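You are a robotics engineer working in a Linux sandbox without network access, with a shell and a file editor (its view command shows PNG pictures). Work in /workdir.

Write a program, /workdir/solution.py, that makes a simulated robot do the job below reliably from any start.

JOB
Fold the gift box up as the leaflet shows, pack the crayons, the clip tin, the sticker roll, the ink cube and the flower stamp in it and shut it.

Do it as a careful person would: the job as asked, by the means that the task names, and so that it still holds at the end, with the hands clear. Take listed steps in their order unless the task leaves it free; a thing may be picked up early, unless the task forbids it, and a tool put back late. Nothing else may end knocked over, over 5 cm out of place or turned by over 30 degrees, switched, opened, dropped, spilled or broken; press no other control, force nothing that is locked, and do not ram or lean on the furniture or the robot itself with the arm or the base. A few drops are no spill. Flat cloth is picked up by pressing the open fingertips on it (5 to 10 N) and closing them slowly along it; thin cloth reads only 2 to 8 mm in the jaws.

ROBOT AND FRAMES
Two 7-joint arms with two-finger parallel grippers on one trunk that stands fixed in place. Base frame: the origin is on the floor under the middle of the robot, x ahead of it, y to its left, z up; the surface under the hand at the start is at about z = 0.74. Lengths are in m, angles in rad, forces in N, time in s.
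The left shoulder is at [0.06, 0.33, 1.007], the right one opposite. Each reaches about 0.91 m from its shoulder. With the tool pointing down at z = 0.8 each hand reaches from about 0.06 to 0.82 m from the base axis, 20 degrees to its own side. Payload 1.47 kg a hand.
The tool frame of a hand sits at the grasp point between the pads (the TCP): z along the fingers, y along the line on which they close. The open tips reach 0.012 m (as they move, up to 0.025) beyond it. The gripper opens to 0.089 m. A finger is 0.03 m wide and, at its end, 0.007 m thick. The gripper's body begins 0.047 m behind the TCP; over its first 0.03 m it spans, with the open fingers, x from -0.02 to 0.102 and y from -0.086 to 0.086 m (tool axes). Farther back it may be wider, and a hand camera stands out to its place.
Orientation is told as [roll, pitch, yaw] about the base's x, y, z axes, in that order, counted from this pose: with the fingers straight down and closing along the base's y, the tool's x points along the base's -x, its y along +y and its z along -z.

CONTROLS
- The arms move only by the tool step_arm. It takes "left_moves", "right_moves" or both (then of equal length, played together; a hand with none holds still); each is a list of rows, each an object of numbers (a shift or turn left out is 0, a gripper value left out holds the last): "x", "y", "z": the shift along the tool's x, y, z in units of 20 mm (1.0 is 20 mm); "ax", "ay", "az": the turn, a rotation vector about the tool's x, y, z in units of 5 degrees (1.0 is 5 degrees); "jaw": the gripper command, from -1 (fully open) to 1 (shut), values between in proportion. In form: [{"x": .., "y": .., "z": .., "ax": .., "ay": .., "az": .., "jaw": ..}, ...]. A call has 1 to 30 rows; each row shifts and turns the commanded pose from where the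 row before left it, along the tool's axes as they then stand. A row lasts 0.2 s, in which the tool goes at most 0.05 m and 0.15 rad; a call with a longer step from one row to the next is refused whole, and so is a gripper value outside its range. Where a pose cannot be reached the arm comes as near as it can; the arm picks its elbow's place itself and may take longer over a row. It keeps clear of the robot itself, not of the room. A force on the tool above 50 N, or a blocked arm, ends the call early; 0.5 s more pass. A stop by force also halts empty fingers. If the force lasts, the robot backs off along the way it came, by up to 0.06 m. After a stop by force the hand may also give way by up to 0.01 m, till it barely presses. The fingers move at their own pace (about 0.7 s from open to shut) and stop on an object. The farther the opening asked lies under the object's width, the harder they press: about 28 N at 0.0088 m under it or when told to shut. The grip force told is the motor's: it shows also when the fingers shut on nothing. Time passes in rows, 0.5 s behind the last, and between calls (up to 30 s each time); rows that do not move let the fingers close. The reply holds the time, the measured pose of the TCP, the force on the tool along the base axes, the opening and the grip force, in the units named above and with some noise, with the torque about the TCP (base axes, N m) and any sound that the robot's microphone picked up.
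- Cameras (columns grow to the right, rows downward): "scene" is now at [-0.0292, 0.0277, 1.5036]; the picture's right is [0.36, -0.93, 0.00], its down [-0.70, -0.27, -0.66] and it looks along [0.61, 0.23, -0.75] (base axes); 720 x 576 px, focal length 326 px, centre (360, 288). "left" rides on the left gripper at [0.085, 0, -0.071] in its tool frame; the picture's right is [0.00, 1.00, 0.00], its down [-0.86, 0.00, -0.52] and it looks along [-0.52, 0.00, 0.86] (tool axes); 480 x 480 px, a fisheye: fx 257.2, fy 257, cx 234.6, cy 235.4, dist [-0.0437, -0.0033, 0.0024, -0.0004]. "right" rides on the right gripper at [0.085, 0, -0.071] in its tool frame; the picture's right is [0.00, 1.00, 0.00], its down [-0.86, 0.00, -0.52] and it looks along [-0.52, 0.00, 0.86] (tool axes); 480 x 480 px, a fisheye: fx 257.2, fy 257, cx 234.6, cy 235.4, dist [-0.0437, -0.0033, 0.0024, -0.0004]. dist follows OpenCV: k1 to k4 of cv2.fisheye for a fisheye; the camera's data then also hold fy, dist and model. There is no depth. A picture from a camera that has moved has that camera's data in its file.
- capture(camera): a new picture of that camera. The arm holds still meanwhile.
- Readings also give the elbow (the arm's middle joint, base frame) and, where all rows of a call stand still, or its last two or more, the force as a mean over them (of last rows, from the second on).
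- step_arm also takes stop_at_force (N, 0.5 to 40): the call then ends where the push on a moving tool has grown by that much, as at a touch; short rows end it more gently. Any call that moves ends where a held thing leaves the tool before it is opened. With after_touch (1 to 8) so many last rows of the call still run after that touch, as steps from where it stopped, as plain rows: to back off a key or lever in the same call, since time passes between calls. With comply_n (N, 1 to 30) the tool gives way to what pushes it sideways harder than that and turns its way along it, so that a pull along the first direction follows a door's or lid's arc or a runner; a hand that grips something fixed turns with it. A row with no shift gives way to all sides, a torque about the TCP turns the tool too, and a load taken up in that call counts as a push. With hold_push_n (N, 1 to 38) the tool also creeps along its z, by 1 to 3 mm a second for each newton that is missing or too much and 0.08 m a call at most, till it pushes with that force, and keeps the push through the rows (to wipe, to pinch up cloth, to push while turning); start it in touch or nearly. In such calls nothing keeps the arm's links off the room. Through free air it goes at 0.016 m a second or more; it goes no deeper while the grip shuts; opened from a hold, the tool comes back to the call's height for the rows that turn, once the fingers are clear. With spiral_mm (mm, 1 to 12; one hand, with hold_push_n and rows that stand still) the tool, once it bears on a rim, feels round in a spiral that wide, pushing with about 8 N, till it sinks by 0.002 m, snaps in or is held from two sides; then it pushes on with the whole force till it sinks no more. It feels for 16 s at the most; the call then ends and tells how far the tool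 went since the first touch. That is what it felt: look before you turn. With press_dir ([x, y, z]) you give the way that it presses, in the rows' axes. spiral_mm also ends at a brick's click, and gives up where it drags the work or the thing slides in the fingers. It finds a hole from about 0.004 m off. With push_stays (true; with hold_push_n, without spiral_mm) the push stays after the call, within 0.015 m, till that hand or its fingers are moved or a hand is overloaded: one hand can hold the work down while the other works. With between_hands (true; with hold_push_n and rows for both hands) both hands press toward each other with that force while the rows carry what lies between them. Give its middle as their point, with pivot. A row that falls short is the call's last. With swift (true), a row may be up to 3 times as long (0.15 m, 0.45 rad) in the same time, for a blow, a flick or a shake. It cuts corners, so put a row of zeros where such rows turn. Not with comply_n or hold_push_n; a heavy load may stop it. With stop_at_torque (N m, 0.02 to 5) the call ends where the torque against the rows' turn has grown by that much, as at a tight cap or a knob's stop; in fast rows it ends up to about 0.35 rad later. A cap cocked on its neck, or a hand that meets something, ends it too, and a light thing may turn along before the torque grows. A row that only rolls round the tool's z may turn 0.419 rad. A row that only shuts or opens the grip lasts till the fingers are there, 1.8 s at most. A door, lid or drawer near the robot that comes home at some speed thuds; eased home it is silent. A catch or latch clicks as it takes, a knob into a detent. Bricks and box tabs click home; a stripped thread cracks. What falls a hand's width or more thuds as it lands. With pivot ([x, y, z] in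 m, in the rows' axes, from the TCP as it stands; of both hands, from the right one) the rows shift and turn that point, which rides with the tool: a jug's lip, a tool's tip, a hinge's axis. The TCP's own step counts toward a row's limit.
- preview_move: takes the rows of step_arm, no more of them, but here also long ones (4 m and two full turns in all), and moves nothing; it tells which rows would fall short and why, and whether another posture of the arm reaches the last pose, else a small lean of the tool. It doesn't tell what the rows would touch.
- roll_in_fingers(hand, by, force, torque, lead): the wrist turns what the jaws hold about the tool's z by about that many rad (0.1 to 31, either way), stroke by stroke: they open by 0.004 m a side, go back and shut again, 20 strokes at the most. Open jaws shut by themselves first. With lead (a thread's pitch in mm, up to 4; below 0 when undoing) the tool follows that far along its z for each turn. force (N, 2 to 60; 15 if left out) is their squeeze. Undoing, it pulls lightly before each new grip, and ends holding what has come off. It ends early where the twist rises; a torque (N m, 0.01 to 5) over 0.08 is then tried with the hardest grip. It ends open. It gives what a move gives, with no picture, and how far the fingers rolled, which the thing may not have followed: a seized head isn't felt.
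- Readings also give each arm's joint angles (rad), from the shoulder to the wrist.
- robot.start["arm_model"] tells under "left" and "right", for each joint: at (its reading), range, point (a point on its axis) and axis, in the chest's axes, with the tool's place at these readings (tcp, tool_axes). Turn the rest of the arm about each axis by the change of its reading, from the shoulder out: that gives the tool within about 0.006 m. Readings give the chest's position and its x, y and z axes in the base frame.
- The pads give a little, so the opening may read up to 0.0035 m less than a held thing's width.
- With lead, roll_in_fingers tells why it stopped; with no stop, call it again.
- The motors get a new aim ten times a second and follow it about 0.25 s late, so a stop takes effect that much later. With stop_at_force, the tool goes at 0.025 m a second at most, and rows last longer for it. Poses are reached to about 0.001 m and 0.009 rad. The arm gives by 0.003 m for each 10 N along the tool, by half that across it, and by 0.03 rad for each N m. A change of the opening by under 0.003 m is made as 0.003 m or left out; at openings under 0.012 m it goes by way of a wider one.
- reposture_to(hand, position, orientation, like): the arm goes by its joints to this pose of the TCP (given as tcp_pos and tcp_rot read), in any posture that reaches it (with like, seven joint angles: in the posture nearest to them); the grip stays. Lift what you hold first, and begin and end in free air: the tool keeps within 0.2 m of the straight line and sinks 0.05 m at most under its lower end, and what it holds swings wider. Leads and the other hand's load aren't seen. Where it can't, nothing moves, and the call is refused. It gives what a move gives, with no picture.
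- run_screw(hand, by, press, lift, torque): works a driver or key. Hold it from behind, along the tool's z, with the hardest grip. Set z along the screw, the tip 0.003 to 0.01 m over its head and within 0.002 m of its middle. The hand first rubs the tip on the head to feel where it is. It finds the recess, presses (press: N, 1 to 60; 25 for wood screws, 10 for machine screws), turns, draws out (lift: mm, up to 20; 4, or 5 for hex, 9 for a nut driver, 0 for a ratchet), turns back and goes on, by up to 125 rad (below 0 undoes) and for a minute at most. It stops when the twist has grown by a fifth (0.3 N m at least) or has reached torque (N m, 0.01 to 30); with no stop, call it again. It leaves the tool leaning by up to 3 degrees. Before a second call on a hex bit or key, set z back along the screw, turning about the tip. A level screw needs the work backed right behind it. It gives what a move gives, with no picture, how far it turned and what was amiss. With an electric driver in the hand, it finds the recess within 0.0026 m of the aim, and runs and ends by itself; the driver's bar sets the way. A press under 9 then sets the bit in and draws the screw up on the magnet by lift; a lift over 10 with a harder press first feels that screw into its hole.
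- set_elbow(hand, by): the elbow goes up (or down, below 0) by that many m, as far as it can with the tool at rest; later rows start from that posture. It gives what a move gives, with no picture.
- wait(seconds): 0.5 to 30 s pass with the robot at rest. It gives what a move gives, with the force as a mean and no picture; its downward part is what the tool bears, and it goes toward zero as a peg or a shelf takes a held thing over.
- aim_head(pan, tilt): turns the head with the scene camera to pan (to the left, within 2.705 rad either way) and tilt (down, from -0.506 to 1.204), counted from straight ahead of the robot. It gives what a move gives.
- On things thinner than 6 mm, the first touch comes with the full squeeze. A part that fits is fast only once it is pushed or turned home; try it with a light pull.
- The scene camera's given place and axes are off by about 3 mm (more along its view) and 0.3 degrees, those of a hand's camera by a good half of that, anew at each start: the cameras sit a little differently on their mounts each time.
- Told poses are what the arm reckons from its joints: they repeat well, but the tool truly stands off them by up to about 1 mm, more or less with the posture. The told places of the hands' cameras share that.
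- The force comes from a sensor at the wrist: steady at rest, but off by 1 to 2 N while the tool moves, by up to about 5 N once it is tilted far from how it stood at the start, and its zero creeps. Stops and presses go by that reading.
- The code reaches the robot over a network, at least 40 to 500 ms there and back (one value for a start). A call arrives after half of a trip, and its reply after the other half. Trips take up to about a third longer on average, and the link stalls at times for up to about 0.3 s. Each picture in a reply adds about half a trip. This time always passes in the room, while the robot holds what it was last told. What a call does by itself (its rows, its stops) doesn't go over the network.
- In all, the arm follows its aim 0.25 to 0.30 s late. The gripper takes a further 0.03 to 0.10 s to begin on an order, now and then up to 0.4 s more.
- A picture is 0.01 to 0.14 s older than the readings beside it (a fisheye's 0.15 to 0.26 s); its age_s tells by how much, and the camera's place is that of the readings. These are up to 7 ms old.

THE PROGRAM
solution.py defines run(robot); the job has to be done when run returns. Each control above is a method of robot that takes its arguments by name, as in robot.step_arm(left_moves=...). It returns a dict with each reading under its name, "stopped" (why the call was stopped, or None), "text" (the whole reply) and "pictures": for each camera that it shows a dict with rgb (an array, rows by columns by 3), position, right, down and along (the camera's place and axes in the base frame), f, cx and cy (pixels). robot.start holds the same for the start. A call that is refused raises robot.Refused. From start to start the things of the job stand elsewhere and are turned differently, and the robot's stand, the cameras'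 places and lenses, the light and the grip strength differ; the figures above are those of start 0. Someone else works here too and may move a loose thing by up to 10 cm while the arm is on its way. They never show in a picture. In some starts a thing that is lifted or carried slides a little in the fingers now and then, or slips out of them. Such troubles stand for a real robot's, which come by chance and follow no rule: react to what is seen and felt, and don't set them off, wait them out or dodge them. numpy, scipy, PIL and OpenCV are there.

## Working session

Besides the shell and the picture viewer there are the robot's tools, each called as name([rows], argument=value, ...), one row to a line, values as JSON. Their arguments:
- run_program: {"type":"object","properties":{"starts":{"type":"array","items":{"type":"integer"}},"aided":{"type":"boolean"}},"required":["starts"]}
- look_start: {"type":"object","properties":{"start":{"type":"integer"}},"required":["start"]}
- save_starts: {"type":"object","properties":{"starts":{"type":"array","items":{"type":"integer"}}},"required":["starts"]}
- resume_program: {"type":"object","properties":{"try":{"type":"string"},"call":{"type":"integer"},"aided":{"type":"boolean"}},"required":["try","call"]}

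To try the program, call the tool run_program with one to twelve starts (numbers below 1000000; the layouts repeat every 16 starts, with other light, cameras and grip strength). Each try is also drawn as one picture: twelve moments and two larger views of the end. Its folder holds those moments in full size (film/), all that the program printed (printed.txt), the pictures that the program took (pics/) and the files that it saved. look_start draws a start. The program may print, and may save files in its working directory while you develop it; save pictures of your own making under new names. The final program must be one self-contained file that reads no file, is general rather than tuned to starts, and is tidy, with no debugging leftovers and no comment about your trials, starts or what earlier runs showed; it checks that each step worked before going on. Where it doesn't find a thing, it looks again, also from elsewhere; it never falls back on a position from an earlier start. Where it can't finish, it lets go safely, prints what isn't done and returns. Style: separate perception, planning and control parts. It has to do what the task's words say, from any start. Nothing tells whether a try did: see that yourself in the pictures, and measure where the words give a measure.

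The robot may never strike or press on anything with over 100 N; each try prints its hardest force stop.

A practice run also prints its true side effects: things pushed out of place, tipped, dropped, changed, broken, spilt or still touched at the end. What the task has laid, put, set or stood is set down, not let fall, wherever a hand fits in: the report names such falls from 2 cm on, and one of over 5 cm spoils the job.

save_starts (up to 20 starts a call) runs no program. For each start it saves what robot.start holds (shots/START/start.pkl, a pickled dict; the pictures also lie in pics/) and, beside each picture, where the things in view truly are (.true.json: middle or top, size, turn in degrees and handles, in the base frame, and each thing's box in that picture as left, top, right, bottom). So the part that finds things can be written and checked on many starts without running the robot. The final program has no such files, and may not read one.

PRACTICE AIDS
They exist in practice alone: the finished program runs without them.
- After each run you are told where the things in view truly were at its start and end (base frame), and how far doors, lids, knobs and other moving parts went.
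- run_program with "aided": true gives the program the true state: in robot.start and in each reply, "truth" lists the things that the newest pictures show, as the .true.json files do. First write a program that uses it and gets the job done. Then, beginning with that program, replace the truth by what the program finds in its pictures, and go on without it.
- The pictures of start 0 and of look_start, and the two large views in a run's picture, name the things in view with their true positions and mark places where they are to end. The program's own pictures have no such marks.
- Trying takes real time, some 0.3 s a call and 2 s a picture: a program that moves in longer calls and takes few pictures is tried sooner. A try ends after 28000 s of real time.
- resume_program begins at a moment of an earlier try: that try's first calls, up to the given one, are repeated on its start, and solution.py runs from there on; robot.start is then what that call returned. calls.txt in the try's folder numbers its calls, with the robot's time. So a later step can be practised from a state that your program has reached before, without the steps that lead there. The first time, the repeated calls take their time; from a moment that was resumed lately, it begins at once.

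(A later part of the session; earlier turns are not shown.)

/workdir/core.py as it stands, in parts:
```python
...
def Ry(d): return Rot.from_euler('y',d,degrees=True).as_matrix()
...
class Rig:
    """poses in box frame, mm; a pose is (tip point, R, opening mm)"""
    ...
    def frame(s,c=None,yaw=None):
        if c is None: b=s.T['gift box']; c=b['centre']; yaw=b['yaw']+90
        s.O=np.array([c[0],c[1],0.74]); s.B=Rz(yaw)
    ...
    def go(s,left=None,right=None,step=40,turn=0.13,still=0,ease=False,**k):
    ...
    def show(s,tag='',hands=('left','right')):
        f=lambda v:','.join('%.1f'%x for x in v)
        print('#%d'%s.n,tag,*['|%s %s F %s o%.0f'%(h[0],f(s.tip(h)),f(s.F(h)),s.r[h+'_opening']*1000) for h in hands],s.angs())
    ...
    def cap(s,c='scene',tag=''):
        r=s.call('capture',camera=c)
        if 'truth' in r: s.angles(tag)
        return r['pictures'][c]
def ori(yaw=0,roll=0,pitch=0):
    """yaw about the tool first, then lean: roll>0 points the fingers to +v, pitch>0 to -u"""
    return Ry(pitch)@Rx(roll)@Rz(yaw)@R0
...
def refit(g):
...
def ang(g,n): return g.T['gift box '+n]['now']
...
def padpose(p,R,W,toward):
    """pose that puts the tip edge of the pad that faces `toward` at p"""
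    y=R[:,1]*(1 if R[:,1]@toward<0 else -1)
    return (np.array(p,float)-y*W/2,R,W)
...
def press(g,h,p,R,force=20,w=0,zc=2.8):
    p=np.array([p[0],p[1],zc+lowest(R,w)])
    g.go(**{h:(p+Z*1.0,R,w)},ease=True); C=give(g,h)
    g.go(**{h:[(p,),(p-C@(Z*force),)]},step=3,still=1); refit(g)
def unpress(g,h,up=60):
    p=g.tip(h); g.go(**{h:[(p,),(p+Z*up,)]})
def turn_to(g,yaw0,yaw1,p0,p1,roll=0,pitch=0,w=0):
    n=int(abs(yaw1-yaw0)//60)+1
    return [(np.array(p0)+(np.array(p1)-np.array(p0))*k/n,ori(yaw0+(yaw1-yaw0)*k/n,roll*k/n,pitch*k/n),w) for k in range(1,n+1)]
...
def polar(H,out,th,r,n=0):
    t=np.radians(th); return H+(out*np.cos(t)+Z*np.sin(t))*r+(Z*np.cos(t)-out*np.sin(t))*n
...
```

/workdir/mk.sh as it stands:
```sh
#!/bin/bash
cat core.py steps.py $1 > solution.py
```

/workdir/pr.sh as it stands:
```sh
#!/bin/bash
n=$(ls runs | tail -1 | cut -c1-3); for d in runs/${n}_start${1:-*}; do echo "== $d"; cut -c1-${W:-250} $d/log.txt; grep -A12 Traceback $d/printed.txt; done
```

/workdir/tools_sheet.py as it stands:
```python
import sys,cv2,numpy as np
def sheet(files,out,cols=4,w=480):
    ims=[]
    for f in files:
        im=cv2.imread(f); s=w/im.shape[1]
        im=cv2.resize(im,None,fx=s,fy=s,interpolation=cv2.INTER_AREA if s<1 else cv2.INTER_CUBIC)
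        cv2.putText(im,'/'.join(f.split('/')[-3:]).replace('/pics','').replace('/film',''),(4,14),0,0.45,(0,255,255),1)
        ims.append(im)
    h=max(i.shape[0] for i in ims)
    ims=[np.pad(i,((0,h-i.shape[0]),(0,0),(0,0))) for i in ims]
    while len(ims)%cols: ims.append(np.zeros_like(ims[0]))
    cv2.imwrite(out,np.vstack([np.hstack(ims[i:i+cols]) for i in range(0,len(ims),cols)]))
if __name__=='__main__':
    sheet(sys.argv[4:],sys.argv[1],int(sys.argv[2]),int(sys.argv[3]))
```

View /workdir/tmp/s.png

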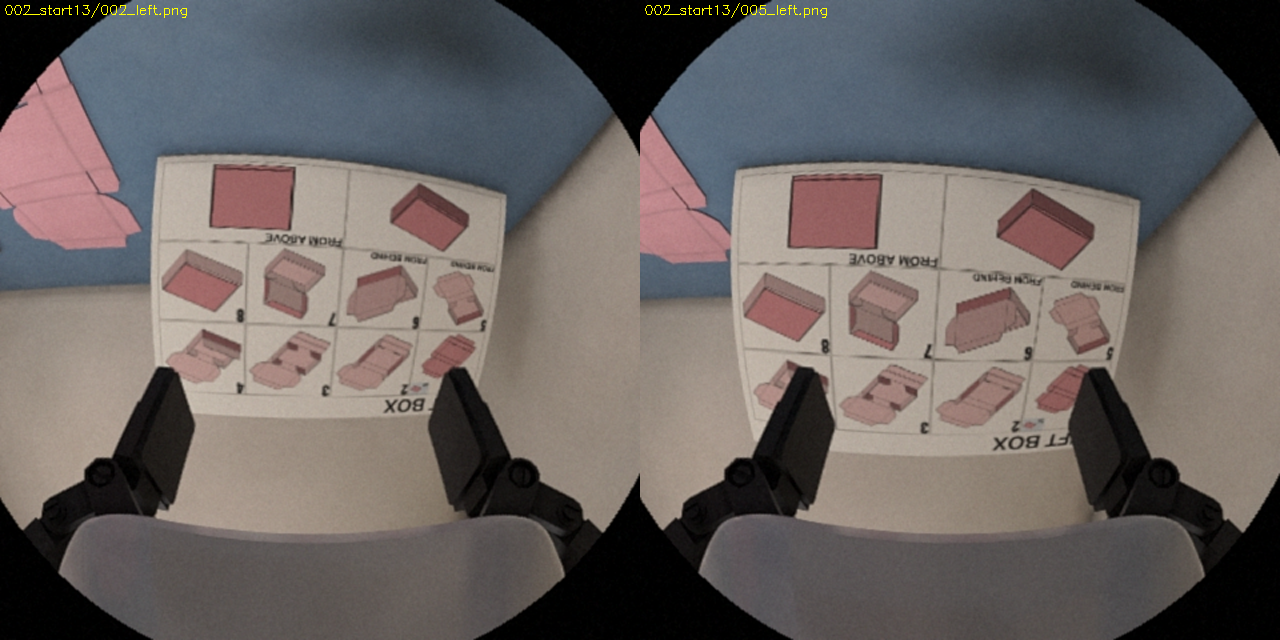

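```bash
cd /workdir; cat >> steps.py <<'EOF'
HF=-U*71.6+Z*1.4; HB=U*71.6+Z*1.4
def pitched(p,R,a):
    c=U*71.6; return (Ry(a)@(np.array(p,float)-c)+c,Ry(a)@R)
def grip_wall(g,u=20,z=16,yaw=180):
    p=g.tip('left',1); y0=np.degrees(np.arctan2(-g.R('left')[1,0],-g.R('left')[0,0]))
    g.go(left=[((p[0],p[1],max(p[2],80)),)]+turn_to(g,y0,yaw,(p[0],p[1],max(p[2],80)),(u,96,75),w=36),turn=0.145)
    g.go(left=[((u,96,z),)],ease=True)
    g.go(left=[((u,94,z),None,18),((u,91.6,z),None,0)],still=2); g.show('wall held',['left'])
    return np.array([u,91.6,z]),ori(yaw)
def crease_top(g,L,beta=20,lean=35,top=135,v0=-8):
    R=ori(-90,beta,-lean); a0=90-lean; ov=25; off=V*v0
    edge=lambda th:polar(HF,-U,th,91.4,-1.4)+off
    pp=lambda E,W:padpose(E+R[:,2]*ov,R,W,U)
    E=pitched(edge(0),R,12)[0]-Z*5
    p=g.tip('right',1)
    g.go(left=pitched(*L,12),right=[((-60,-100,130),ori(-45,beta/2,-lean/2),89),pp(E-U*22+Z*45,89)],turn=0.145); g.show('pitched')
    g.go(right=[pp(E-U*22,89),pp(E,89)],step=20,ease=True); g.show('under')
    g.go(left=[pitched(*L,a) for a in (9,6,3,0,0,0,0)],right=[pp(edge(th),89) for th in (29,30,32,35,42,49,a0)],step=20); g.show('raised')
    tip=lambda f,a:(polar(polar(HF,-U,f,43.2),-U,a,48.2)+off+ori(-90,beta,a-90)[:,2]*ov,ori(-90,beta,a-90),0)
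    g.go(right=[pp(edge(a0),45),pp(edge(a0),15),tip(a0,a0)],still=2,step=25); g.show('pinched')
    g.go(right=[tip(a0*(1-k),a0+(90-a0)*k) for k in np.linspace(0,1,7)[1:]],still=1); g.show('down')
    g.go(right=[tip(0,a) for a in np.linspace(90,top,7)[1:]],still=1); g.show('creased')
    g.go(right=[tip(f,a) for f,a in ((8,top-7),(20,top-10),(35,top-10),(50,top-8),(55,top-8),(45,117),(35,107),(27,99))]); g.show('back')
    p,R,_=tip(27,99); g.go(right=[(p,R,20),(p,R,40),(p-R[:,2]*50,R,40)],step=25); g.show('free')
EOF
cat > e9.py <<'EOF'
def run(robot):
    g=Rig(robot); g.cap('scene'); g.frame(); refit(g)
    L=grip_wall(g); g.cap('left')
    crease_top(g,L); g.cap('left'); g.cap('scene')
EOF
./mk.sh e9.py
```

```text
(no output)
```

resume_program(try="017_start13", call=49, aided=true)

```text
start 13: the program ran to its end; ended at 164 s after 15 calls; force stops 0; side effects: swap left side is still touched; picture: runs/018_start13/film.png
truly, at the start (base frame, m): gift box middle [0.464, 0.218, 0.741], turned -97.0 degrees; crayons middle [0.618, -0.143, 0.753], turned -122.0 degrees; gift box inside top [0.466, 0.218, 0.743], turned -97.0 degrees; clip tin middle [0.506, -0.033, 0.753], turned -108.0 degrees; sticker roll middle [0.53, -0.148, 0.753], turned -118.0 degrees; ink cube middle [0.464, -0.113, 0.753], turned -124.0 degrees; flower stamp middle [0.572, -0.068, 0.754], turned -110.0 degrees; gift box front wall middle [0.372, 0.229, 0.741], turned to -0.0 degrees (shut 90.0, open 0.0); gift box left side middle [0.477, 0.331, 0.741], turned to 0.0 degrees (shut 90.0, open 0.0); gift box wall top middle [0.347, 0.232, 0.741], turned to -0.0 degrees (shut 90.0, open 0.0); gift box back wall middle [0.557, 0.208, 0.741], turned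 to -0.0 degrees (shut 90.0, open 0.0); gift box inner wall middle [0.323, 0.234, 0.741], turned to 0.0 degrees (shut 90.0, open 0.0); gift box left front ear middle [0.382, 0.341, 0.741], turned to -0.0 degrees (shut 90.0, open 0.0); gift box right side middle [0.451, 0.106, 0.741], turned to 0.0 degrees (shut 90.0, open 0.0); gift box left back ear middle [0.569, 0.32, 0.741], turned to 0.0 degrees (shut 90.0, open 0.0); gift box right front ear middle [0.357, 0.117, 0.741], turned to -0.0 degrees (shut 90.0, open 0.0)
truly, at the end (base frame, m): gift box middle [0.429, 0.204, 0.742], turned -92.0 degrees; crayons middle [0.618, -0.143, 0.753], turned -122.0 degrees; gift box inside top [0.431, 0.204, 0.743], turned -92.0 degrees; clip tin middle [0.506, -0.033, 0.753], turned -108.0 degrees; sticker roll middle [0.53, -0.148, 0.753], turned -118.0 degrees; ink cube middle [0.464, -0.113, 0.753], turned -124.0 degrees; flower stamp middle [0.572, -0.068, 0.754], turned -110.0 degrees; gift box left side middle [0.432, 0.295, 0.763], turned to 89.6 degrees (shut 90.0, open 0.0); gift box left back ear middle [0.508, 0.27, 0.763], turned to 68.5 degrees (shut 90.0, open 0.0); gift box inner wall middle [0.309, 0.208, 0.779], turned to 7.9 degrees (shut 90.0, open 0.0); gift box right front ear middle [0.349, 0.133, 0.769], turned to 68.3 degrees (shut 90.0, open 0.0); gift box left front ear middle [0.358, 0.271, 0.763], turned to 78.2 degrees (shut 90.0, open 0.0); gift box wall top middle [0.315, 0.208, 0.755], turned to 55.9 degrees (shut 90.0, open 0.0); gift box front wall middle [0.337, 0.207, 0.747], turned to 13.9 degrees (shut 90.0, open 0.0); gift box back wall middle [0.522, 0.201, 0.742], turned to 1.7 degrees (shut 90.0, open 0.0); gift box right side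 middle [0.426, 0.106, 0.762], turned to 73.5 degrees (shut 90.0, open 0.0)
truly, parts that move: gift box front wall turns from 90 (shut) to 0 (open) degrees: -0 at the start, -0 to 42.7 on the way, 13.9 at the end; gift box left side turns from 90 (shut) to 0 (open) degrees: 0 at the start, 0 to 150.2 on the way, 89.6 at the end; gift box wall top turns from 90 (shut) to 0 (open) degrees: -0 at the start, -0 to 105.7 on the way, 55.9 at the end; gift box back wall turns from 90 (shut) to 0 (open) degrees: -0 at the start, -0 to 16.5 on the way, 1.7 at the end; gift box inner wall turns from 90 (shut) to 0 (open) degrees: 0 at the start, -2.5 to 21.2 on the way, 7.9 at the end; gift box left front ear turns from 90 (shut) to 0 (open) degrees: -0 at the start, -37.9 to 131.8 on the way, 78.2 at the end; gift box right side turns from 90 (shut) to 0 (open) degrees: 0 at the start, -0.1 to 148.6 on the way, 73.5 at the end; gift box left back ear turns from 90 (shut) to 0 (open) degrees: 0 at the start, -37.9 to 131.9 on the way, 68.5 at the end
```

```bash
cd /workdir; ./pr.sh
```

```text
== runs/018_start13
#1  | SL=77 SR=76 eLB=68 eLF=68 eRB=69 box 429,204,1 y-2 t0
#4 wall held |l 20.6,92.3,15.9 F 0.1,0.2,0.2 o3 | SL=90 SR=76 eLB=68 eLF=68 eRB=69 box 1,0,2 y-2 t0
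#5  | SL=90 SR=76 eLB=68 eLF=68 eRB=69 box 1,0,2 y-2 t0
#6 pitched |l 25.5,91.9,26.6 F -0.3,-0.2,2.4 o3 |r -129.2,-0.5,94.9 F 0.4,0.6,-0.1 o89 | B=10 SL=89 eLB=69 eLF=68 eRF=68 box 3,-1,17 y-2 t11
#7 under |l 25.4,91.9,26.6 F -0.1,-0.5,2.2 o3 |r -108.0,0.8,50.6 F 0.5,0.3,-0.1 o89 | B=10 SL=89 SR=76 eLB=69 eLF=68 eRF=68 box 3,-1,17 y-2 t11
#8 raised |l 23.8,93.6,18.7 F 5.9,3.9,4.5 o5 |r -79.0,-1.0,79.1 F -5.2,-3.0,-3.9 o89 | B=2 F=27 I=12 SL=84 SR=76 T=37 eLB=68 eLF=72 eRF=68 box 3,-1,5 y-1 t2
#9 pinched |l 24.0,93.3,17.0 F 4.5,1.5,3.5 o3 |r -113.8,0.6,58.1 F -3.3,-0.3,-0.1 o3 | B=2 F=43 I=-2 SL=90 T=14 eLB=68 eLF=86 eRF=70 box 4,1,3 y-1 t1
#10 down |l 22.6,92.3,15.6 F 1.9,0.8,3.0 o3 |r -115.5,1.0,30.2 F -1.6,0.2,5.0 o3 | B=2 I=20 SL=90 SR=74 T=68 eLB=68 eLF=69 eRF=68 box 2,0,1 y-1 t0
#11 creased |l 20.4,93.3,15.4 F 10.0,2.4,-4.7 o3 |r -100.0,1.9,26.1 F -9.5,-4.5,12.8 o4 | B=2 I=21 SL=89 SR=74 T=106 eLB=68 eLF=68 eRF=75 box -0,1,1 y-2 t0
#12 back |l 21.3,91.5,15.6 F 2.8,-1.1,0.5 o3 |r -106.5,-0.4,46.4 F -1.9,1.7,0.4 o3 | B=2 F=23 I=8 SL=90 SR=74 T=68 eLB=68 eLF=82 eRF=68 box 1,-1,2 y-1 t0
#13 free |l 21.1,92.1,15.6 F 0.2,0.2,0.2 o3 |r -99.3,-17.8,93.4 F 0.2,0.3,0.6 o40 | B=2 F=14 I=8 SL=90 SR=74 T=56 eLB=68 eLF=78 eRF=68 box -0,0,2 y-2 t0
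#14  | B=2 F=14 I=8 SL=90 SR=74 T=56 eLB=68 eLF=78 eRF=68 box -0,0,2 y-2 t0
#15  | B=2 F=14 I=8 SL=90 SR=74 T=56 eLB=68 eLF=78 eRF=68 box -0,0,2 y-2 t0
```

```bash
cd /workdir; cat >> steps.py <<'EOF'
def crimp_ears(g,sg,a0=-50):
    h='left' if sg>0 else 'right'; out=V*sg; R=ori(0,-8*sg); z=20
    for e in (-1,1):
        H=out*(91.6+z*0.14)+U*68.3*e
        def at(ph,W=46,z=z):
            t=np.radians(ph); d=U*e*np.cos(t)-out*np.sin(t); n=out*np.cos(t)+U*e*np.sin(t)
            hw=8 if n@out>0 else 0
            c=H+d*33+n*(1.4+15.3*abs(n[0]))+out*hw*min(1,3*abs(n[1]))+Z*z
            return padpose(c,R,W,out)
        g.go(**{h:[at(a0,z=65),at(a0)]+[at(ph) for ph in np.arange(a0+15,136,15)]+[at(145,36),at(157,25),at(168,14)]},step=25)
        p=H-U*e*19-out*1.4+Z*z
        g.go(**{h:(p,R,0)},still=1); g.show('ear crimped',[h])
        g.go(**{h:[(p,R,20),at(150,40),at(125),at(105),at(85),at(85,z=70)]},step=25); g.show('ear rest',[h])
def roll_front(g,lean=35,f0=14,v0=0):
    off=V*v0
    def outer(f,ov,ln,W):
        R=ori(-90,0,-ln); return padpose(polar(HF,-U,f,44.5,-1.4)+off+R[:,2]*ov,R,W,U)
    p=outer(f0,9,lean,60); g.go(right=[(p[0]-U*25+Z*70,)+p[1:],(p[0]-U*25,),p],ease=True); g.show('behind')
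    g.go(right=[outer(f,np.interp(f,[f0,50,90],[9,12,6]),lean,60) for f in np.arange(f0+6,93,7)],still=1); g.show('front up')
    def both(th,z,ln,d=36):
        q=polar(HF+Z*43.2,-U,90+th,d,-1.4)+off; R=ori(-90,0,-ln)
        o=np.array([-73.,v0,z]); W=(q-o)@(R[:,1]*np.sign(R[0,1]))
        return q,W
    P=[]
    for th in (75,85,95,105,115,125,135,145,155,165):
        q=polar(HF+Z*43.2,-U,90+th,40,-1.4)+off
        ln=np.interp(th,[75,125],[25,0]); R=ori(-90,0,-ln); W=(q[0]+73)/np.cos(np.radians(ln))
        P.append(padpose(q,R,W,-U))
    for i in (2,5,7,10):
        g.go(right=P[:i][-{2:2,5:3,7:2,10:3}[i]:],step=15,still=1); g.show('roll')
    g.go(right=((-68.3,v0,9),ori(-90),0),still=3); g.show('squeezed')
    g.go(right=[((-68.3,v0,9),ori(-90),30),((-68.3,v0,80),ori(-90),30)],still=1); g.show('let go')
EOF
cat > e9.py <<'EOF'
def run(robot):
    g=Rig(robot); g.cap('scene'); g.frame(); refit(g)
    g.go(left=((0,150,80),),right=((0,-45,80),ori(0,15))); press(g,'right',(0,-45),ori(0,15),15)
    crimp_ears(g,1,45); unpress(g,'right',80)
    g.go(left=((0,45,80),ori(0,-15),0),right=((0,-130,80),)); press(g,'left',(0,45),ori(0,-15),15)
    crimp_ears(g,-1,45); unpress(g,'left',80); g.cap('right'); g.cap('scene')
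    L=grip_wall(g); g.cap('left')
    crease_top(g,L,top=125); g.cap('left'); g.cap('scene')
    g.go(left=[(L[0],L[1],30),(L[0]+Z*60,L[1],30),((45,0,70),ori(180,0,15),0)]); press(g,'left',(45,0),ori(180,0,15),20); g.cap('left')
    roll_front(g,f0=round(ang(g,'front wall'))); g.cap('left'); g.cap('scene')
EOF
./mk.sh e9.py
```

```text
(no output)
```

resume_program(try="017_start13", call=49, aided=true)

```text
start 13: the program ran to its end; ended at 242 s after 51 calls; force stops 0; side effects: swap is still touched; picture: runs/019_start13/film.png
truly, at the start (base frame, m): gift box middle [0.464, 0.218, 0.741], turned -97.0 degrees; crayons middle [0.618, -0.143, 0.753], turned -122.0 degrees; gift box inside top [0.466, 0.218, 0.743], turned -97.0 degrees; clip tin middle [0.506, -0.033, 0.753], turned -108.0 degrees; sticker roll middle [0.53, -0.148, 0.753], turned -118.0 degrees; ink cube middle [0.464, -0.113, 0.753], turned -124.0 degrees; flower stamp middle [0.572, -0.068, 0.754], turned -110.0 degrees; gift box front wall middle [0.372, 0.229, 0.741], turned to -0.0 degrees (shut 90.0, open 0.0); gift box left side middle [0.477, 0.331, 0.741], turned to 0.0 degrees (shut 90.0, open 0.0); gift box wall top middle [0.347, 0.232, 0.741], turned to -0.0 degrees (shut 90.0, open 0.0); gift box back wall middle [0.557, 0.208, 0.741], turned to -0.0 degrees (shut 90.0, open 0.0); gift box inner wall middle [0.323, 0.234, 0.741], turned to 0.0 degrees (shut 90.0, open 0.0); gift box left front ear middle [0.382, 0.341, 0.741], turned to -0.0 degrees (shut 90.0, open 0.0); gift box right side middle [0.451, 0.106, 0.741], turned to 0.0 degrees (shut 90.0, open 0.0); gift box left back ear middle [0.569, 0.32, 0.741], turned to 0.0 degrees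 (shut 90.0, open 0.0); gift box right front ear middle [0.357, 0.117, 0.741], turned to -0.0 degrees (shut 90.0, open 0.0)
truly, at the end (base frame, m): gift box middle [0.42, 0.2, 0.741], turned -84.0 degrees; crayons middle [0.618, -0.143, 0.753], turned -122.0 degrees; gift box inside top [0.421, 0.2, 0.743], turned -84.0 degrees; clip tin middle [0.506, -0.033, 0.753], turned -108.0 degrees; sticker roll middle [0.53, -0.148, 0.753], turned -118.0 degrees; ink cube middle [0.464, -0.113, 0.753], turned -124.0 degrees; flower stamp middle [0.572, -0.068, 0.754], turned -110.0 degrees; gift box front wall middle [0.327, 0.19, 0.746], turned to 11.5 degrees (shut 90.0, open 0.0); gift box back wall middle [0.512, 0.21, 0.742], turned to 2.0 degrees (shut 90.0, open 0.0); gift box wall top middle [0.303, 0.187, 0.751], turned to 0.9 degrees (shut 90.0, open 0.0); gift box inner wall middle [0.291, 0.186, 0.771], turned to 51.0 degrees (shut 90.0, open 0.0); gift box left front ear middle [0.347, 0.261, 0.768], turned to 94.8 degrees (shut 90.0, open 0.0); gift box right front ear middle [0.363, 0.122, 0.769], turned to 96.0 degrees (shut 90.0, open 0.0); gift box left back ear middle [0.478, 0.278, 0.767], turned to 93.4 degrees (shut 90.0, open 0.0); gift box right back ear middle [0.494, 0.134, 0.768], turned to 93.3 degrees (shut 90.0, open 0.0); gift box left side middle [0.409, 0.295, 0.763], turned to 79.5 degrees (shut 90.0, open 0.0)
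truly, parts that move: gift box front wall turns from 90 (shut) to 0 (open) degrees: -0 at the start, -0 to 53.3 on the way, 11.5 at the end; gift box left side turns from 90 (shut) to 0 (open) degrees: 0 at the start, 0 to 92.1 on the way, 79.5 at the end; gift box wall top turns from 90 (shut) to 0 (open) degrees: -0 at the start, -0 to 13.6 on the way, 0.9 at the end; gift box back wall turns from 90 (shut) to 0 (open) degrees: -0 at the start, -0 to 10.1 on the way, 2 at the end; gift box inner wall turns from 90 (shut) to 0 (open) degrees: 0 at the start, 0 to 103.8 on the way, 51 at the end; gift box left front ear turns from 90 (shut) to 0 (open) degrees: -0 at the start, -0 to 172.1 on the way, 94.8 at the end; gift box right side turns from 90 (shut) to 0 (open) degrees: 0 at the start, 0 to 84.2 on the way, 74.8 at the end; gift box left back ear turns from 90 (shut) to 0 (open) degrees: 0 at the start, 0 to 172 on the way, 93.4 at the end
```

```bash
cd /workdir; ./pr.sh
```

```text
== runs/019_start13
#1  | SL=77 SR=76 eLB=68 eLF=68 eRB=69 box 429,204,1 y-2 t0
#6 ear crimped |l -47.2,92.7,19.4 F 4.0,-3.8,-0.5 o10 | SL=81 SR=76 eLB=68 eLF=172 eRB=69 eRF=68 box -5,2,1 y1 t0
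#7 ear rest |l -87.7,89.0,65.5 F 0.2,0.0,-0.5 o46 | SL=75 SR=76 eLF=95 eRB=69 eRF=68 box -5,2,1 y1 t0
#9 ear crimped |l 48.0,95.8,17.9 F 0.5,4.2,-3.8 o6 | SL=84 SR=76 eLB=172 eRB=69 eRF=68 box -9,-4,2 y6 t0
#10 ear rest |l 87.8,88.6,66.8 F 0.4,0.0,-0.3 o46 | SL=79 SR=76 eLB=94 eRB=69 eRF=68 box -9,-4,1 y6 t0
#16 ear crimped |r -47.7,-91.0,19.7 F 4.2,4.9,0.2 o9 | SL=79 SR=81 eLB=94 eLF=95 eRB=69 eRF=172 box -5,-0,1 y4 t0
#17 ear rest |r -88.0,-88.3,67.2 F 0.3,0.6,-0.8 o46 | SL=79 SR=72 eLB=94 eLF=95 eRB=69 eRF=96 box -5,-0,1 y4 t0
#19 ear crimped |r 46.5,-91.8,19.4 F -2.6,1.4,0.3 o8 | SL=79 SR=82 eLB=94 eLF=95 eRB=172 eRF=96 box -1,0,1 y6 t0
#20 ear rest |r 87.1,-88.3,67.2 F -0.2,0.1,0.2 o46 | SL=79 SR=75 eLB=94 eLF=95 eRB=94 box -1,0,1 y6 t0
#22  | SL=79 SR=75 eLB=94 eLF=95 eRB=94 box -1,0,1 y6 t0
#23  | SL=79 SR=75 eLB=94 eLF=95 eRB=94 box -1,0,1 y6 t0
#26 wall held |l 21.1,92.5,16.0 F 0.2,0.3,-0.2 o3 | SL=90 SR=75 eLB=94 eLF=95 eRB=94 box -0,0,2 y6 t0
#27  | SL=90 SR=75 eLB=94 eLF=95 eRB=94 box -0,0,2 y6 t0
#28 pitched |l 24.8,91.5,27.0 F 0.8,-0.2,0.0 o3 |r -129.0,0.5,96.5 F 0.5,0.5,-0.1 o89 | B=10 SL=90 eLB=94 eLF=95 eRF=96 box 1,-0,17 y6 t12
#29 under |l 24.8,91.5,27.0 F -0.0,-0.1,0.8 o3 |r -107.8,-0.0,51.3 F 0.5,0.5,0.1 o89 | B=10 SL=90 SR=75 eLB=94 eLF=95 eRF=96 box 1,-0,17 y6 t12
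#30 raised |l 21.1,92.4,16.4 F 2.2,-0.9,1.0 o3 |r -75.9,0.6,82.5 F -1.6,1.3,-1.1 o89 | B=2 F=47 I=6 SL=92 SR=75 T=7 eLB=93 eLF=95 eRF=96 box 1,-0,6 y7 t2
#31 pinched |l 20.2,92.3,16.3 F 1.4,-0.5,0.7 o3 |r -111.1,0.6,57.4 F -0.9,1.0,0.2 o3 | B=2 F=53 SL=90 SR=75 eLB=93 eLF=95 eRF=96 box -1,0,3 y6 t1
#32 down |l 23.3,93.4,16.6 F 3.8,1.9,-0.2 o3 |r -117.4,0.8,29.3 F -4.8,-2.5,5.5 o3 | B=2 F=11 I=66 SL=90 SR=75 T=14 eLB=93 eLF=95 eRF=96 box 3,2,2 y7 t0
#33 creased |l 24.2,93.5,16.8 F 5.1,1.8,-0.3 o3 |r -105.5,-0.1,25.4 F -5.7,-1.6,5.4 o3 | B=2 F=10 I=104 SL=90 SR=75 T=12 eLB=93 eLF=95 eRF=96 box 5,1,2 y7 t1
#34 back |l 22.8,92.5,16.4 F 3.2,0.2,-1.1 o3 |r -106.8,-0.5,46.9 F -3.2,0.3,2.0 o3 | B=2 F=35 I=61 SL=90 SR=75 T=4 eLB=93 eLF=95 eRF=96 box 3,1,2 y7 t0
#35 free |l 20.5,92.4,16.2 F 0.4,-0.2,0.0 o3 |r -98.6,-17.2,93.2 F 0.0,0.3,0.4 o40 | B=2 F=26 I=53 SL=90 SR=75 T=2 eLB=93 eLF=95 eRF=96 box -0,0,2 y6 t0
#36  | B=2 F=26 I=53 SL=90 SR=75 T=2 eLB=93 eLF=95 eRF=96 box -0,0,2 y6 t0
#37  | B=2 F=26 I=53 SL=90 SR=75 T=2 eLB=93 eLF=95 eRF=96 box -0,0,2 y6 t0
#41  | B=2 F=26 I=53 SL=80 SR=75 T=2 eLB=93 eRB=93 eRF=96 box 0,-0,1 y6 t0
   !! 42 right off by 73.7 ['right hand out of reach, approached as far as the arm can: row 3 (row 3: the arm would meet the other arm; short by 0.005 m and 0.122 rad)']
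#42 behind |l 45.3,0.7,5.4 F -1.7,2.0,17.7 o0 |r -101.7,-13.0,97.3 F -0.2,0.2,0.4 o48 | B=2 F=26 I=53 SL=80 SR=75 T=2 eLB=93 eRB=93 eRF=96 box 0,-0,1 y6 t0
#43 front up |l 45.3,0.6,5.4 F -1.3,2.0,17.4 o0 |r -46.0,-0.6,58.1 F 0.3,0.4,0.1 o48 | B=2 F=12 I=51 SL=80 eLB=93 eLF=95 eRB=93 eRF=96 box 0,-0,1 y6 t0
#44 roll |l 45.3,0.6,5.4 F -1.3,1.8,17.5 o0 |r -51.9,-0.3,42.2 F 0.4,0.3,0.0 o44 | B=2 F=12 I=51 SL=80 eLB=93 eLF=95 eRB=93 eRF=96 box 0,-0,1 y6 t0
#45 roll |l 45.3,0.6,5.4 F -1.4,1.9,17.4 o0 |r -53.4,-0.6,27.7 F 0.1,0.2,0.3 o38 | B=2 F=12 I=51 SL=80 eLB=93 eLF=95 eRB=93 eRF=96 box 0,-0,1 y6 t0
   !! 46 right off by 10.1 ['right hand out of reach, approached as far as the arm can: row 1 (row 1: the arm would meet the other arm; short by 0.004 m and 0.087 rad)']
#46 roll |l 45.3,0.6,5.4 F -1.3,1.7,17.3 o0 |r -53.8,-0.6,27.3 F 0.2,0.3,0.3 o34 | B=2 F=12 I=51 SL=80 eLB=93 eLF=95 eRB=93 eRF=96 box 0,-0,1 y6 t0
#47 roll |l 45.3,0.6,5.4 F -1.4,1.6,17.5 o0 |r -65.9,0.2,5.7 F 0.1,0.2,0.2 o13 | B=2 F=12 I=51 SL=80 eLB=93 eLF=95 eRB=93 eRF=96 box 0,-0,1 y6 t0
#48 squeezed |l 45.3,0.6,5.4 F -1.2,1.6,17.3 o0 |r -68.1,0.5,8.5 F 0.2,0.3,0.1 o0 | B=2 F=12 I=51 SL=80 eLB=93 eLF=95 eRB=93 eRF=96 box 0,-0,1 y6 t0
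   !! 49 right off by 56.8 ['right hand out of reach, approached as far as the arm can: row 2 (row 2: the arm would meet the other arm; short by 0.021 m and 0.0 rad)']
#49 let go |l 45.4,0.5,5.4 F -1.2,1.6,17.5 o0 |r -67.8,-0.4,23.2 F 0.0,0.3,-0.3 o30 | B=2 F=12 I=51 SL=80 eLB=93 eLF=95 eRB=93 eRF=96 box 0,-0,1 y6 t0
#50  | B=2 F=12 I=51 SL=80 eLB=93 eLF=95 eRB=93 eRF=96 box 0,-0,1 y6 t0
#51  | B=2 F=12 I=51 SL=80 eLB=93 eLF=95 eRB=93 eRF=96 box 0,-0,1 y6 t0
```

```bash
cd /workdir; ls runs/019_start13/film runs/019_start13/pics | tr '\n' ' '; python3 tools_sheet.py tmp/s.png 3 520 runs/019_start13/film/0[89]*.png runs/019_start13/film/11*.png $(ls runs/019_start13/pics/*left.png | tail -3)
```

```text
runs/019_start13/film: 00_125s.png 01_126s.png 02_138s.png 03_148s.png 04_156s.png 05_164s.png 06_182s.png 07_192s.png 08_204s.png 09_215s.png 10_242s.png 11_242s.png  runs/019_start13/pics: 069_scene.json 069_scene.png 070_scene.json 070_scene.png 096_right.json 096_right.png 097_scene.json 097_scene.png 102_left.json 102_left.png 112_left.json 112_left.png 113_scene.json 113_scene.png 117_left.json 117_left.png 127_left.json 127_left.png 128_scene.json 128_scene.png 
```

View /workdir/tmp/s.png

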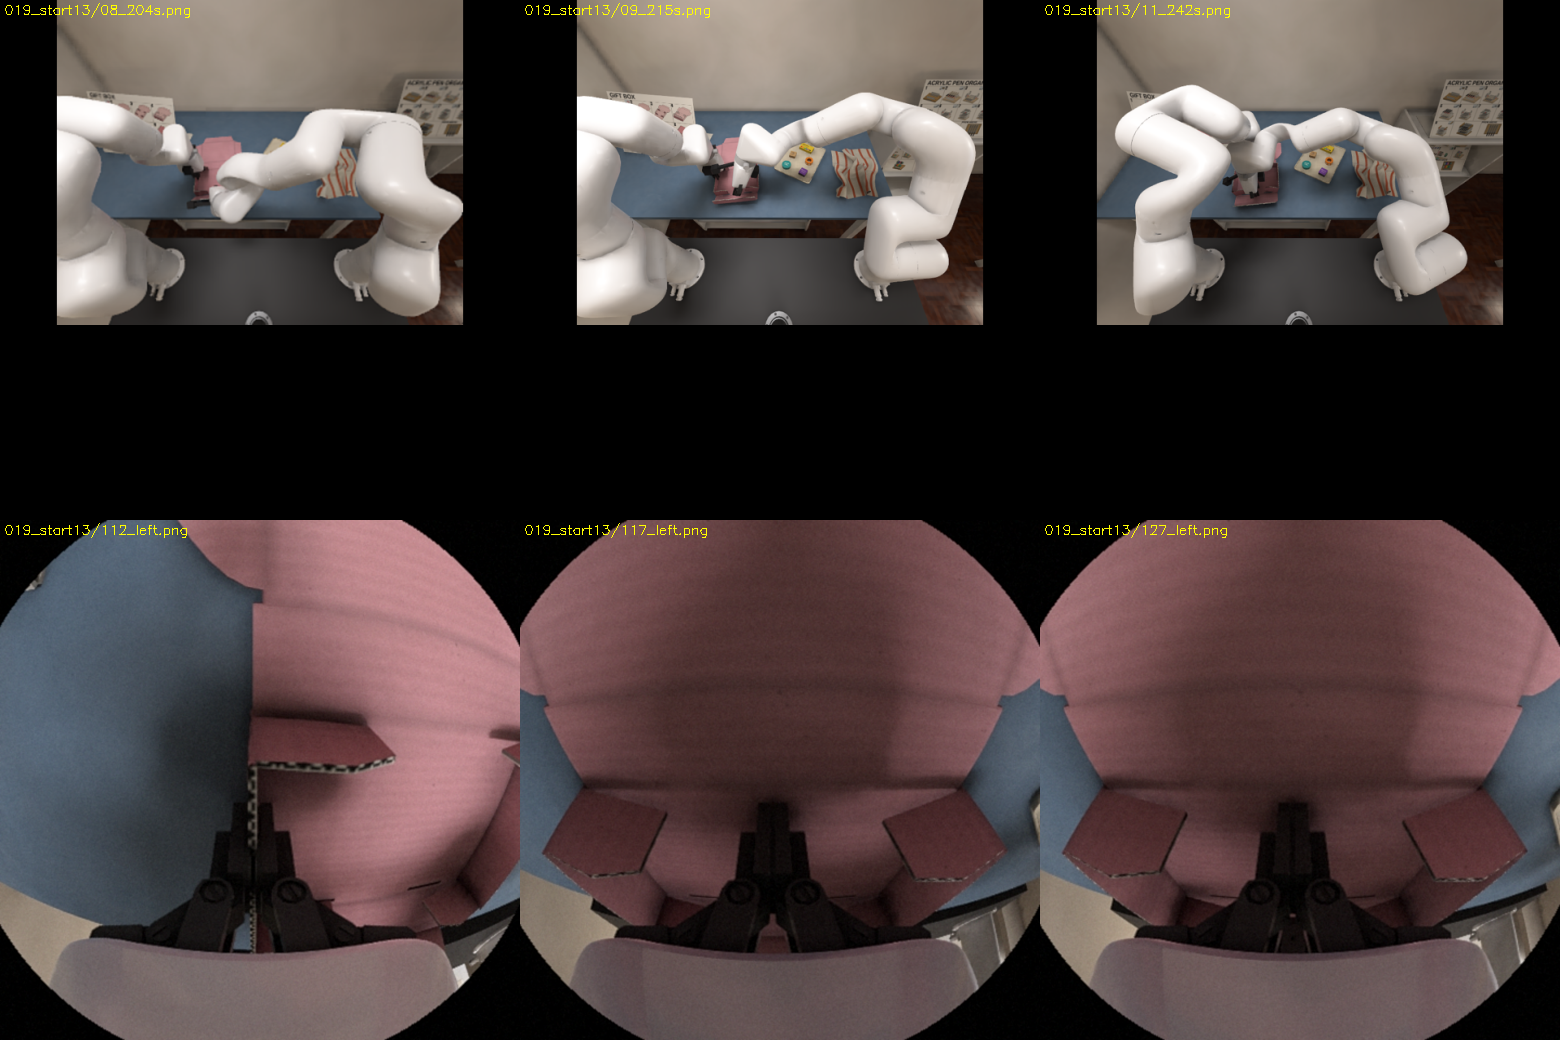

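```bash
cd /workdir; sed -n '48,52p;70,76p' runs/019_start13/calls.txt | tr '\n' ';'; python3 - <<'EOF'
s=open('steps.py').read()
i=s.index('def grip_wall'); j=s.index('def crimp_ears'); k=s.index('def roll_front')
new='''def grip_wall(g,u=20,z=16,yaw=180,lean=8):
    p=g.tip('left',1); y0=np.degrees(np.arctan2(-g.R('left')[1,0],-g.R('left')[0,0])); R=ori(yaw,-lean)
    q=np.array([u,91.6+(z-1.4)*np.tan(np.radians(lean)),z])
    g.go(left=[((p[0],p[1],max(p[2],80)),)]+turn_to(g,y0,yaw,(p[0],p[1],max(p[2],80)),q-R[:,2]*55,roll=-lean,w=36),turn=0.145)
    g.go(left=[(q,)],ease=True)
    g.go(left=[(q,None,18),(q,None,0)],still=2); g.show('wall held',['left'])
    return q,R
def crease_top(g,L,beta=10,lean=35,top=118,v0=0):
    R=ori(-90,beta,-lean); a0=90-lean; off=V*v0; deep=48.2-2.5-15*np.sin(np.radians(beta))
    edge=lambda th:polar(HF,-U,th,91.4,-1.4)+off
    pp=lambda E,W,ov=25:padpose(E+R[:,2]*ov,R,W,U)
    E=pitched(edge(0),R,12)[0]-Z*5
    g.go(left=pitched(*L,12),right=[((-60,-100,130),ori(-45,beta/2,-lean/2),60),pp(E-U*22+Z*45,60)],turn=0.145); g.show('pitched')
    g.go(right=[pp(E-U*22,60),pp(E,60)],step=20,ease=True); g.show('under')
    g.go(left=[pitched(*L,a) for a in (9,6,3,0,0,0,0,0)],right=[pp(edge(th),60) for th in (29,30,32,35,42,49,a0)]+[pp(edge(a0),40,deep)],step=20); g.show('raised')
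    tip=lambda f,a:(polar(polar(HF,-U,f,43.2),-U,a,48.2)+off+ori(-90,beta,a-90)[:,2]*deep,ori(-90,beta,a-90),0)
    g.go(right=[pp(edge(a0),15,deep),tip(a0,a0)],still=2,step=25); g.show('pinched')
    g.go(right=[tip(a0*(1-k)+5*k,a0+(90-a0)*k) for k in np.linspace(0,1,7)[1:]],still=1); g.show('down')
    g.go(right=[tip(5+5*(a-90)/28,a) for a in np.linspace(90,top,5)[1:]],still=1); g.show('creased')
    g.go(right=[tip(f,a) for f,a in ((20,top-3),(35,top),(50,top),(60,top),(45,105),(35,95),(27,87))]); g.show('back')
    p,R,_=tip(27,87); g.go(right=[(p,R,20),(p,R,40),(p-R[:,2]*55,R,40)],step=25); g.show('free')
'''
roll='''def roll_front(g,lean=35,f0=14,v0=0,beta=8):
    off=V*v0
    def outer(f,ov,ln,W):
        R=ori(-90,beta,-ln); return padpose(polar(HF,-U,f,44.5,-1.4)+off+R[:,2]*ov,R,W,U)
    p=outer(f0,10,lean,70); q=(p[0]-U*12,)+p[1:]; g.go(right=[(q[0]-q[1][:,2]*70,)+p[1:],q,p],ease=True); g.show('behind')
    g.go(right=[outer(f,np.interp(f,[f0,50,90],[10,12,7]),lean,np.interp(f,[60,90],[70,58])) for f in list(np.arange(f0+6,90,7))+[92]],still=1); g.show('front up')
    P=[]
    for th in (75,85,95,105,115,125,135,145,155,165):
        q=polar(HF+Z*43.2,-U,90+th,40,-1.4)+off
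        ln=np.interp(th,[75,125],[25,0]); R=ori(-90,beta,-ln); W=(q[0]+73)/np.cos(np.radians(ln))
        P.append(padpose(q,R,W,-U))
    for a,b in ((0,2),(2,5),(5,7),(7,10)):
        g.go(right=P[a:b],step=15,still=1); g.show('roll')
    R=ori(-90,beta)
    g.go(right=((-68.3,v0,9),R,0),still=3); g.show('squeezed')
    g.go(right=[((-68.3,v0,9),R,30),((-68.3,v0-10,80),R,30)],still=1); g.show('let go')
'''
open('steps.py','w').write(s[:i]+new+s[j:k]+roll)
EOF
cat > e9.py <<'EOF'
def run(robot):
    g=Rig(robot); g.cap('scene'); g.frame(); refit(g)
    L=grip_wall(g); g.cap('left')
    crease_top(g,L); g.cap('left'); g.cap('scene')
    roll_front(g,f0=round(ang(g,'front wall'))); g.cap('right'); g.cap('scene')
EOF
./mk.sh e9.py
```

```text
48 125.5 s capture;49 126.3 s capture;50 127.1 s capture;51 129.0 s step_arm;52 131.2 s step_arm;70 180.5 s step_arm;71 181.0 s capture;72 181.8 s capture;73 188.2 s step_arm;74 190.3 s step_arm;75 192.2 s step_arm;76 192.7 s capture;
```

resume_program(try="019_start13", call=72, aided=true)

```text
start 13: the program ran to its end; ended at 239 s after 25 calls; force stops 0; side effects: swap inner is still touched; swap left side is still touched; picture: runs/020_start13/film.png
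truly, at the start (base frame, m): gift box middle [0.464, 0.218, 0.741], turned -97.0 degrees; crayons middle [0.618, -0.143, 0.753], turned -122.0 degrees; gift box inside top [0.466, 0.218, 0.743], turned -97.0 degrees; clip tin middle [0.506, -0.033, 0.753], turned -108.0 degrees; sticker roll middle [0.53, -0.148, 0.753], turned -118.0 degrees; ink cube middle [0.464, -0.113, 0.753], turned -124.0 degrees; flower stamp middle [0.572, -0.068, 0.754], turned -110.0 degrees; gift box front wall middle [0.372, 0.229, 0.741], turned to -0.0 degrees (shut 90.0, open 0.0); gift box left side middle [0.477, 0.331, 0.741], turned to 0.0 degrees (shut 90.0, open 0.0); gift box wall top middle [0.347, 0.232, 0.741], turned to -0.0 degrees (shut 90.0, open 0.0); gift box back wall middle [0.557, 0.208, 0.741], turned to -0.0 degrees (shut 90.0, open 0.0); gift box inner wall middle [0.323, 0.234, 0.741], turned to 0.0 degrees (shut 90.0, open 0.0); gift box left front ear middle [0.382, 0.341, 0.741], turned to -0.0 degrees (shut 90.0, open 0.0); gift box right side middle [0.451, 0.106, 0.741], turned to 0.0 degrees (shut 90.0, open 0.0); gift box left back ear middle [0.569, 0.32, 0.741], turned to 0.0 degrees (shut 90.0, open 0.0); gift box right front ear middle [0.357, 0.117, 0.741], turned to -0.0 degrees (shut 90.0, open 0.0)
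truly, at the end (base frame, m): gift box middle [0.418, 0.199, 0.751], turned -85.0 degrees; crayons middle [0.618, -0.143, 0.753], turned -122.0 degrees; gift box inside top [0.42, 0.199, 0.753], turned -85.0 degrees; clip tin middle [0.506, -0.033, 0.753], turned -108.0 degrees; sticker roll middle [0.53, -0.148, 0.753], turned -118.0 degrees; ink cube middle [0.464, -0.113, 0.753], turned -124.0 degrees; flower stamp middle [0.572, -0.068, 0.754], turned -110.0 degrees; gift box left side middle [0.413, 0.294, 0.773], turned to 81.2 degrees (shut 90.0, open 0.0); gift box inner wall middle [0.336, 0.192, 0.817], turned to 42.1 degrees (shut 90.0, open 0.0); gift box left back ear middle [0.481, 0.275, 0.767], turned to 93.3 degrees (shut 90.0, open 0.0); gift box wall top middle [0.321, 0.191, 0.799], turned to 40.6 degrees (shut 90.0, open 0.0); gift box front wall middle [0.334, 0.192, 0.778], turned to 44.3 degrees (shut 90.0, open 0.0); gift box right front ear middle [0.357, 0.124, 0.787], turned to 83.6 degrees (shut 90.0, open 0.0); gift box left front ear middle [0.346, 0.261, 0.786], turned to 84.6 degrees (shut 90.0, open 0.0); gift box back wall middle [0.51, 0.207, 0.742], turned to 7.7 degrees (shut 90.0, open 0.0); gift box right side middle [0.429, 0.104, 0.772], turned to 78.5 degrees (shut 90.0, open 0.0)
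truly, parts that move: gift box front wall turns from 90 (shut) to 0 (open) degrees: -0 at the start, -0 to 85.3 on the way, 44.3 at the end; gift box left side turns from 90 (shut) to 0 (open) degrees: 0 at the start, 0 to 92.1 on the way, 81.2 at the end; gift box wall top turns from 90 (shut) to 0 (open) degrees: -0 at the start, -0 to 94.1 on the way, 40.6 at the end; gift box back wall turns from 90 (shut) to 0 (open) degrees: -0 at the start, -0 to 10.8 on the way, 7.7 at the end; gift box inner wall turns from 90 (shut) to 0 (open) degrees: 0 at the start, 0 to 74.4 on the way, 42.1 at the end; gift box left front ear turns from 90 (shut) to 0 (open) degrees: -0 at the start, -0 to 172.1 on the way, 84.6 at the end; gift box right side turns from 90 (shut) to 0 (open) degrees: 0 at the start, 0 to 85 on the way, 78.5 at the end; gift box left back ear turns from 90 (shut) to 0 (open) degrees: 0 at the start, 0 to 172 on the way, 93.3 at the end
```

```bash
cd /workdir; ./pr.sh
```

```text
== runs/020_start13
#1  | SL=79 SR=75 eLB=94 eLF=95 eRB=94 box 419,200,1 y6 t0
#4 wall held |l 19.8,93.9,15.7 F -0.2,-0.1,0.0 o3 | SL=82 SR=75 eLB=94 eLF=95 eRB=94 box -0,-0,2 y6 t0
#5  | SL=82 SR=75 eLB=94 eLF=95 eRB=94 box -0,-0,2 y6 t0
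#6 pitched |l 24.7,93.9,26.6 F -0.4,-0.2,1.3 o3 |r -141.3,4.4,85.3 F 0.4,0.4,-0.1 o61 | B=11 SL=82 eLB=94 eLF=95 eRF=96 box 2,-0,17 y6 t12
#7 under |l 24.7,93.9,26.6 F -0.7,-0.3,1.5 o3 |r -119.3,3.7,40.5 F 0.5,0.5,0.0 o61 | B=11 SL=82 eLB=94 eLF=95 eRF=96 box 2,-0,17 y6 t12
#8 raised |l 21.0,94.2,15.8 F 3.3,0.1,-0.7 o3 |r -85.5,7.0,52.1 F -3.1,0.3,0.2 o40 | B=2 F=50 I=2 SL=82 SR=75 T=4 eLB=93 eLF=95 eRF=96 box 3,-1,2 y7 t0
#9 pinched |l 20.6,94.1,15.7 F 2.7,0.3,-0.3 o3 |r -99.9,7.5,41.2 F -2.1,0.3,1.3 o3 | B=2 F=52 SL=82 SR=75 T=3 eLB=93 eLF=95 eRF=96 box 2,-0,2 y7 t0
#10 down |l 20.9,93.8,15.5 F 2.3,-0.4,-1.6 o3 |r -114.6,8.1,13.7 F -1.9,0.2,5.5 o3 | B=2 F=7 I=16 SL=82 SR=75 T=66 eLB=93 eLF=95 eRF=96 box 2,-0,2 y7 t0
#11 creased |l 20.2,93.1,15.5 F 0.4,-2.5,-0.6 o3 |r -111.1,7.7,16.1 F -0.8,2.2,4.2 o3 | B=2 F=10 I=13 SL=82 SR=75 T=94 eLB=93 eLF=95 eRF=96 box 1,-1,2 y6 t0
#12 back |l 20.2,93.3,15.5 F 2.0,-1.2,-0.3 o3 |r -110.3,7.1,26.6 F -1.2,1.5,0.9 o3 | B=2 F=24 I=3 SL=82 SR=75 T=59 eLB=93 eLF=95 eRF=96 box 2,-1,2 y7 t0
#13 free |l 20.1,94.0,15.7 F 0.2,-0.0,0.1 o3 |r -113.4,-2.3,80.1 F 0.3,0.4,0.0 o40 | B=2 F=24 I=3 SL=82 SR=75 T=49 eLB=93 eLF=95 eRF=96 box -0,-0,2 y6 t0
#14  | B=2 F=24 I=3 SL=82 T=49 eLB=93 eLF=95 eRF=96 box -0,-0,2 y6 t0
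#15  | B=2 F=24 I=3 SL=82 T=49 eLB=93 eLF=95 eRF=96 box -0,-0,2 y6 t0
#16 behind |l 20.1,94.0,15.7 F -0.3,0.0,0.1 o3 |r -78.9,0.2,29.2 F 0.4,0.6,0.1 o70 | B=2 F=24 I=3 SL=82 SR=75 T=49 eLB=93 eLF=95 eRF=96 box -0,-0,2 y6 t0
#17 front up |l 22.0,94.7,16.4 F 3.8,0.6,-0.6 o3 |r -46.6,1.2,56.0 F -3.3,0.1,-0.4 o58 | B=2 F=85 I=3 SL=84 SR=75 T=49 eLB=93 eLF=95 eRF=96 box 5,0,5 y8 t2
#18 roll |l 21.4,94.6,15.6 F 3.5,0.0,-1.9 o3 |r -54.6,0.3,43.2 F -3.4,-0.2,1.6 o50 | B=2 F=75 I=8 SL=82 SR=75 T=72 eLB=93 eLF=95 eRF=97 box 4,0,2 y8 t1
#19 roll |l 20.9,94.5,15.6 F 2.8,0.7,-1.7 o3 |r -52.1,0.9,36.7 F -1.5,-4.5,14.3 o49 | B=2 F=81 I=15 SL=83 SR=80 T=74 eLB=93 eLF=99 eRF=110 box 3,0,1 y7 t0
#20 roll |l 20.9,94.0,15.4 F 2.2,0.7,-0.1 o3 |r -51.9,1.3,32.8 F 0.3,-5.8,23.1 o48 | B=2 F=82 I=29 SL=83 SR=83 T=67 eLB=93 eLF=101 eRF=112 box 2,1,1 y7 t0
#21 roll |l 20.7,93.9,15.5 F 1.6,-0.2,0.7 o3 |r -60.4,3.3,22.2 F 2.4,-1.9,21.2 o45 | B=2 F=75 I=72 SL=83 SR=85 T=40 eLB=93 eLF=87 eRF=99 box 1,1,2 y6 t0
#22 squeezed |l 20.5,93.6,15.4 F 1.0,-1.8,0.4 o3 |r -61.0,3.3,22.8 F 4.8,0.4,17.4 o44 | B=2 F=74 I=74 SL=83 SR=85 T=38 eLB=93 eLF=87 eRF=98 box 1,-0,1 y6 t0
   stopped 23 stopped in row 4 (right hand): the held thing left the tool; the commanded pose is now the measured one
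#23 let go |l 23.7,92.4,19.2 F 0.3,-0.5,0.2 o3 |r -68.9,-10.4,79.8 F 0.1,0.4,0.1 o30 | B=8 F=44 I=42 SL=81 SR=79 T=40 eLB=93 eLF=85 eRF=84 box -1,-1,11 y5 t8
#24  | B=8 F=44 I=42 SL=81 SR=79 T=41 eLB=93 eLF=85 eRB=93 eRF=84 box -1,-1,11 y5 t8
#25  | B=8 F=44 I=42 SL=81 SR=79 T=41 eLB=93 eLF=85 eRF=84 box -1,-1,11 y5 t8
```

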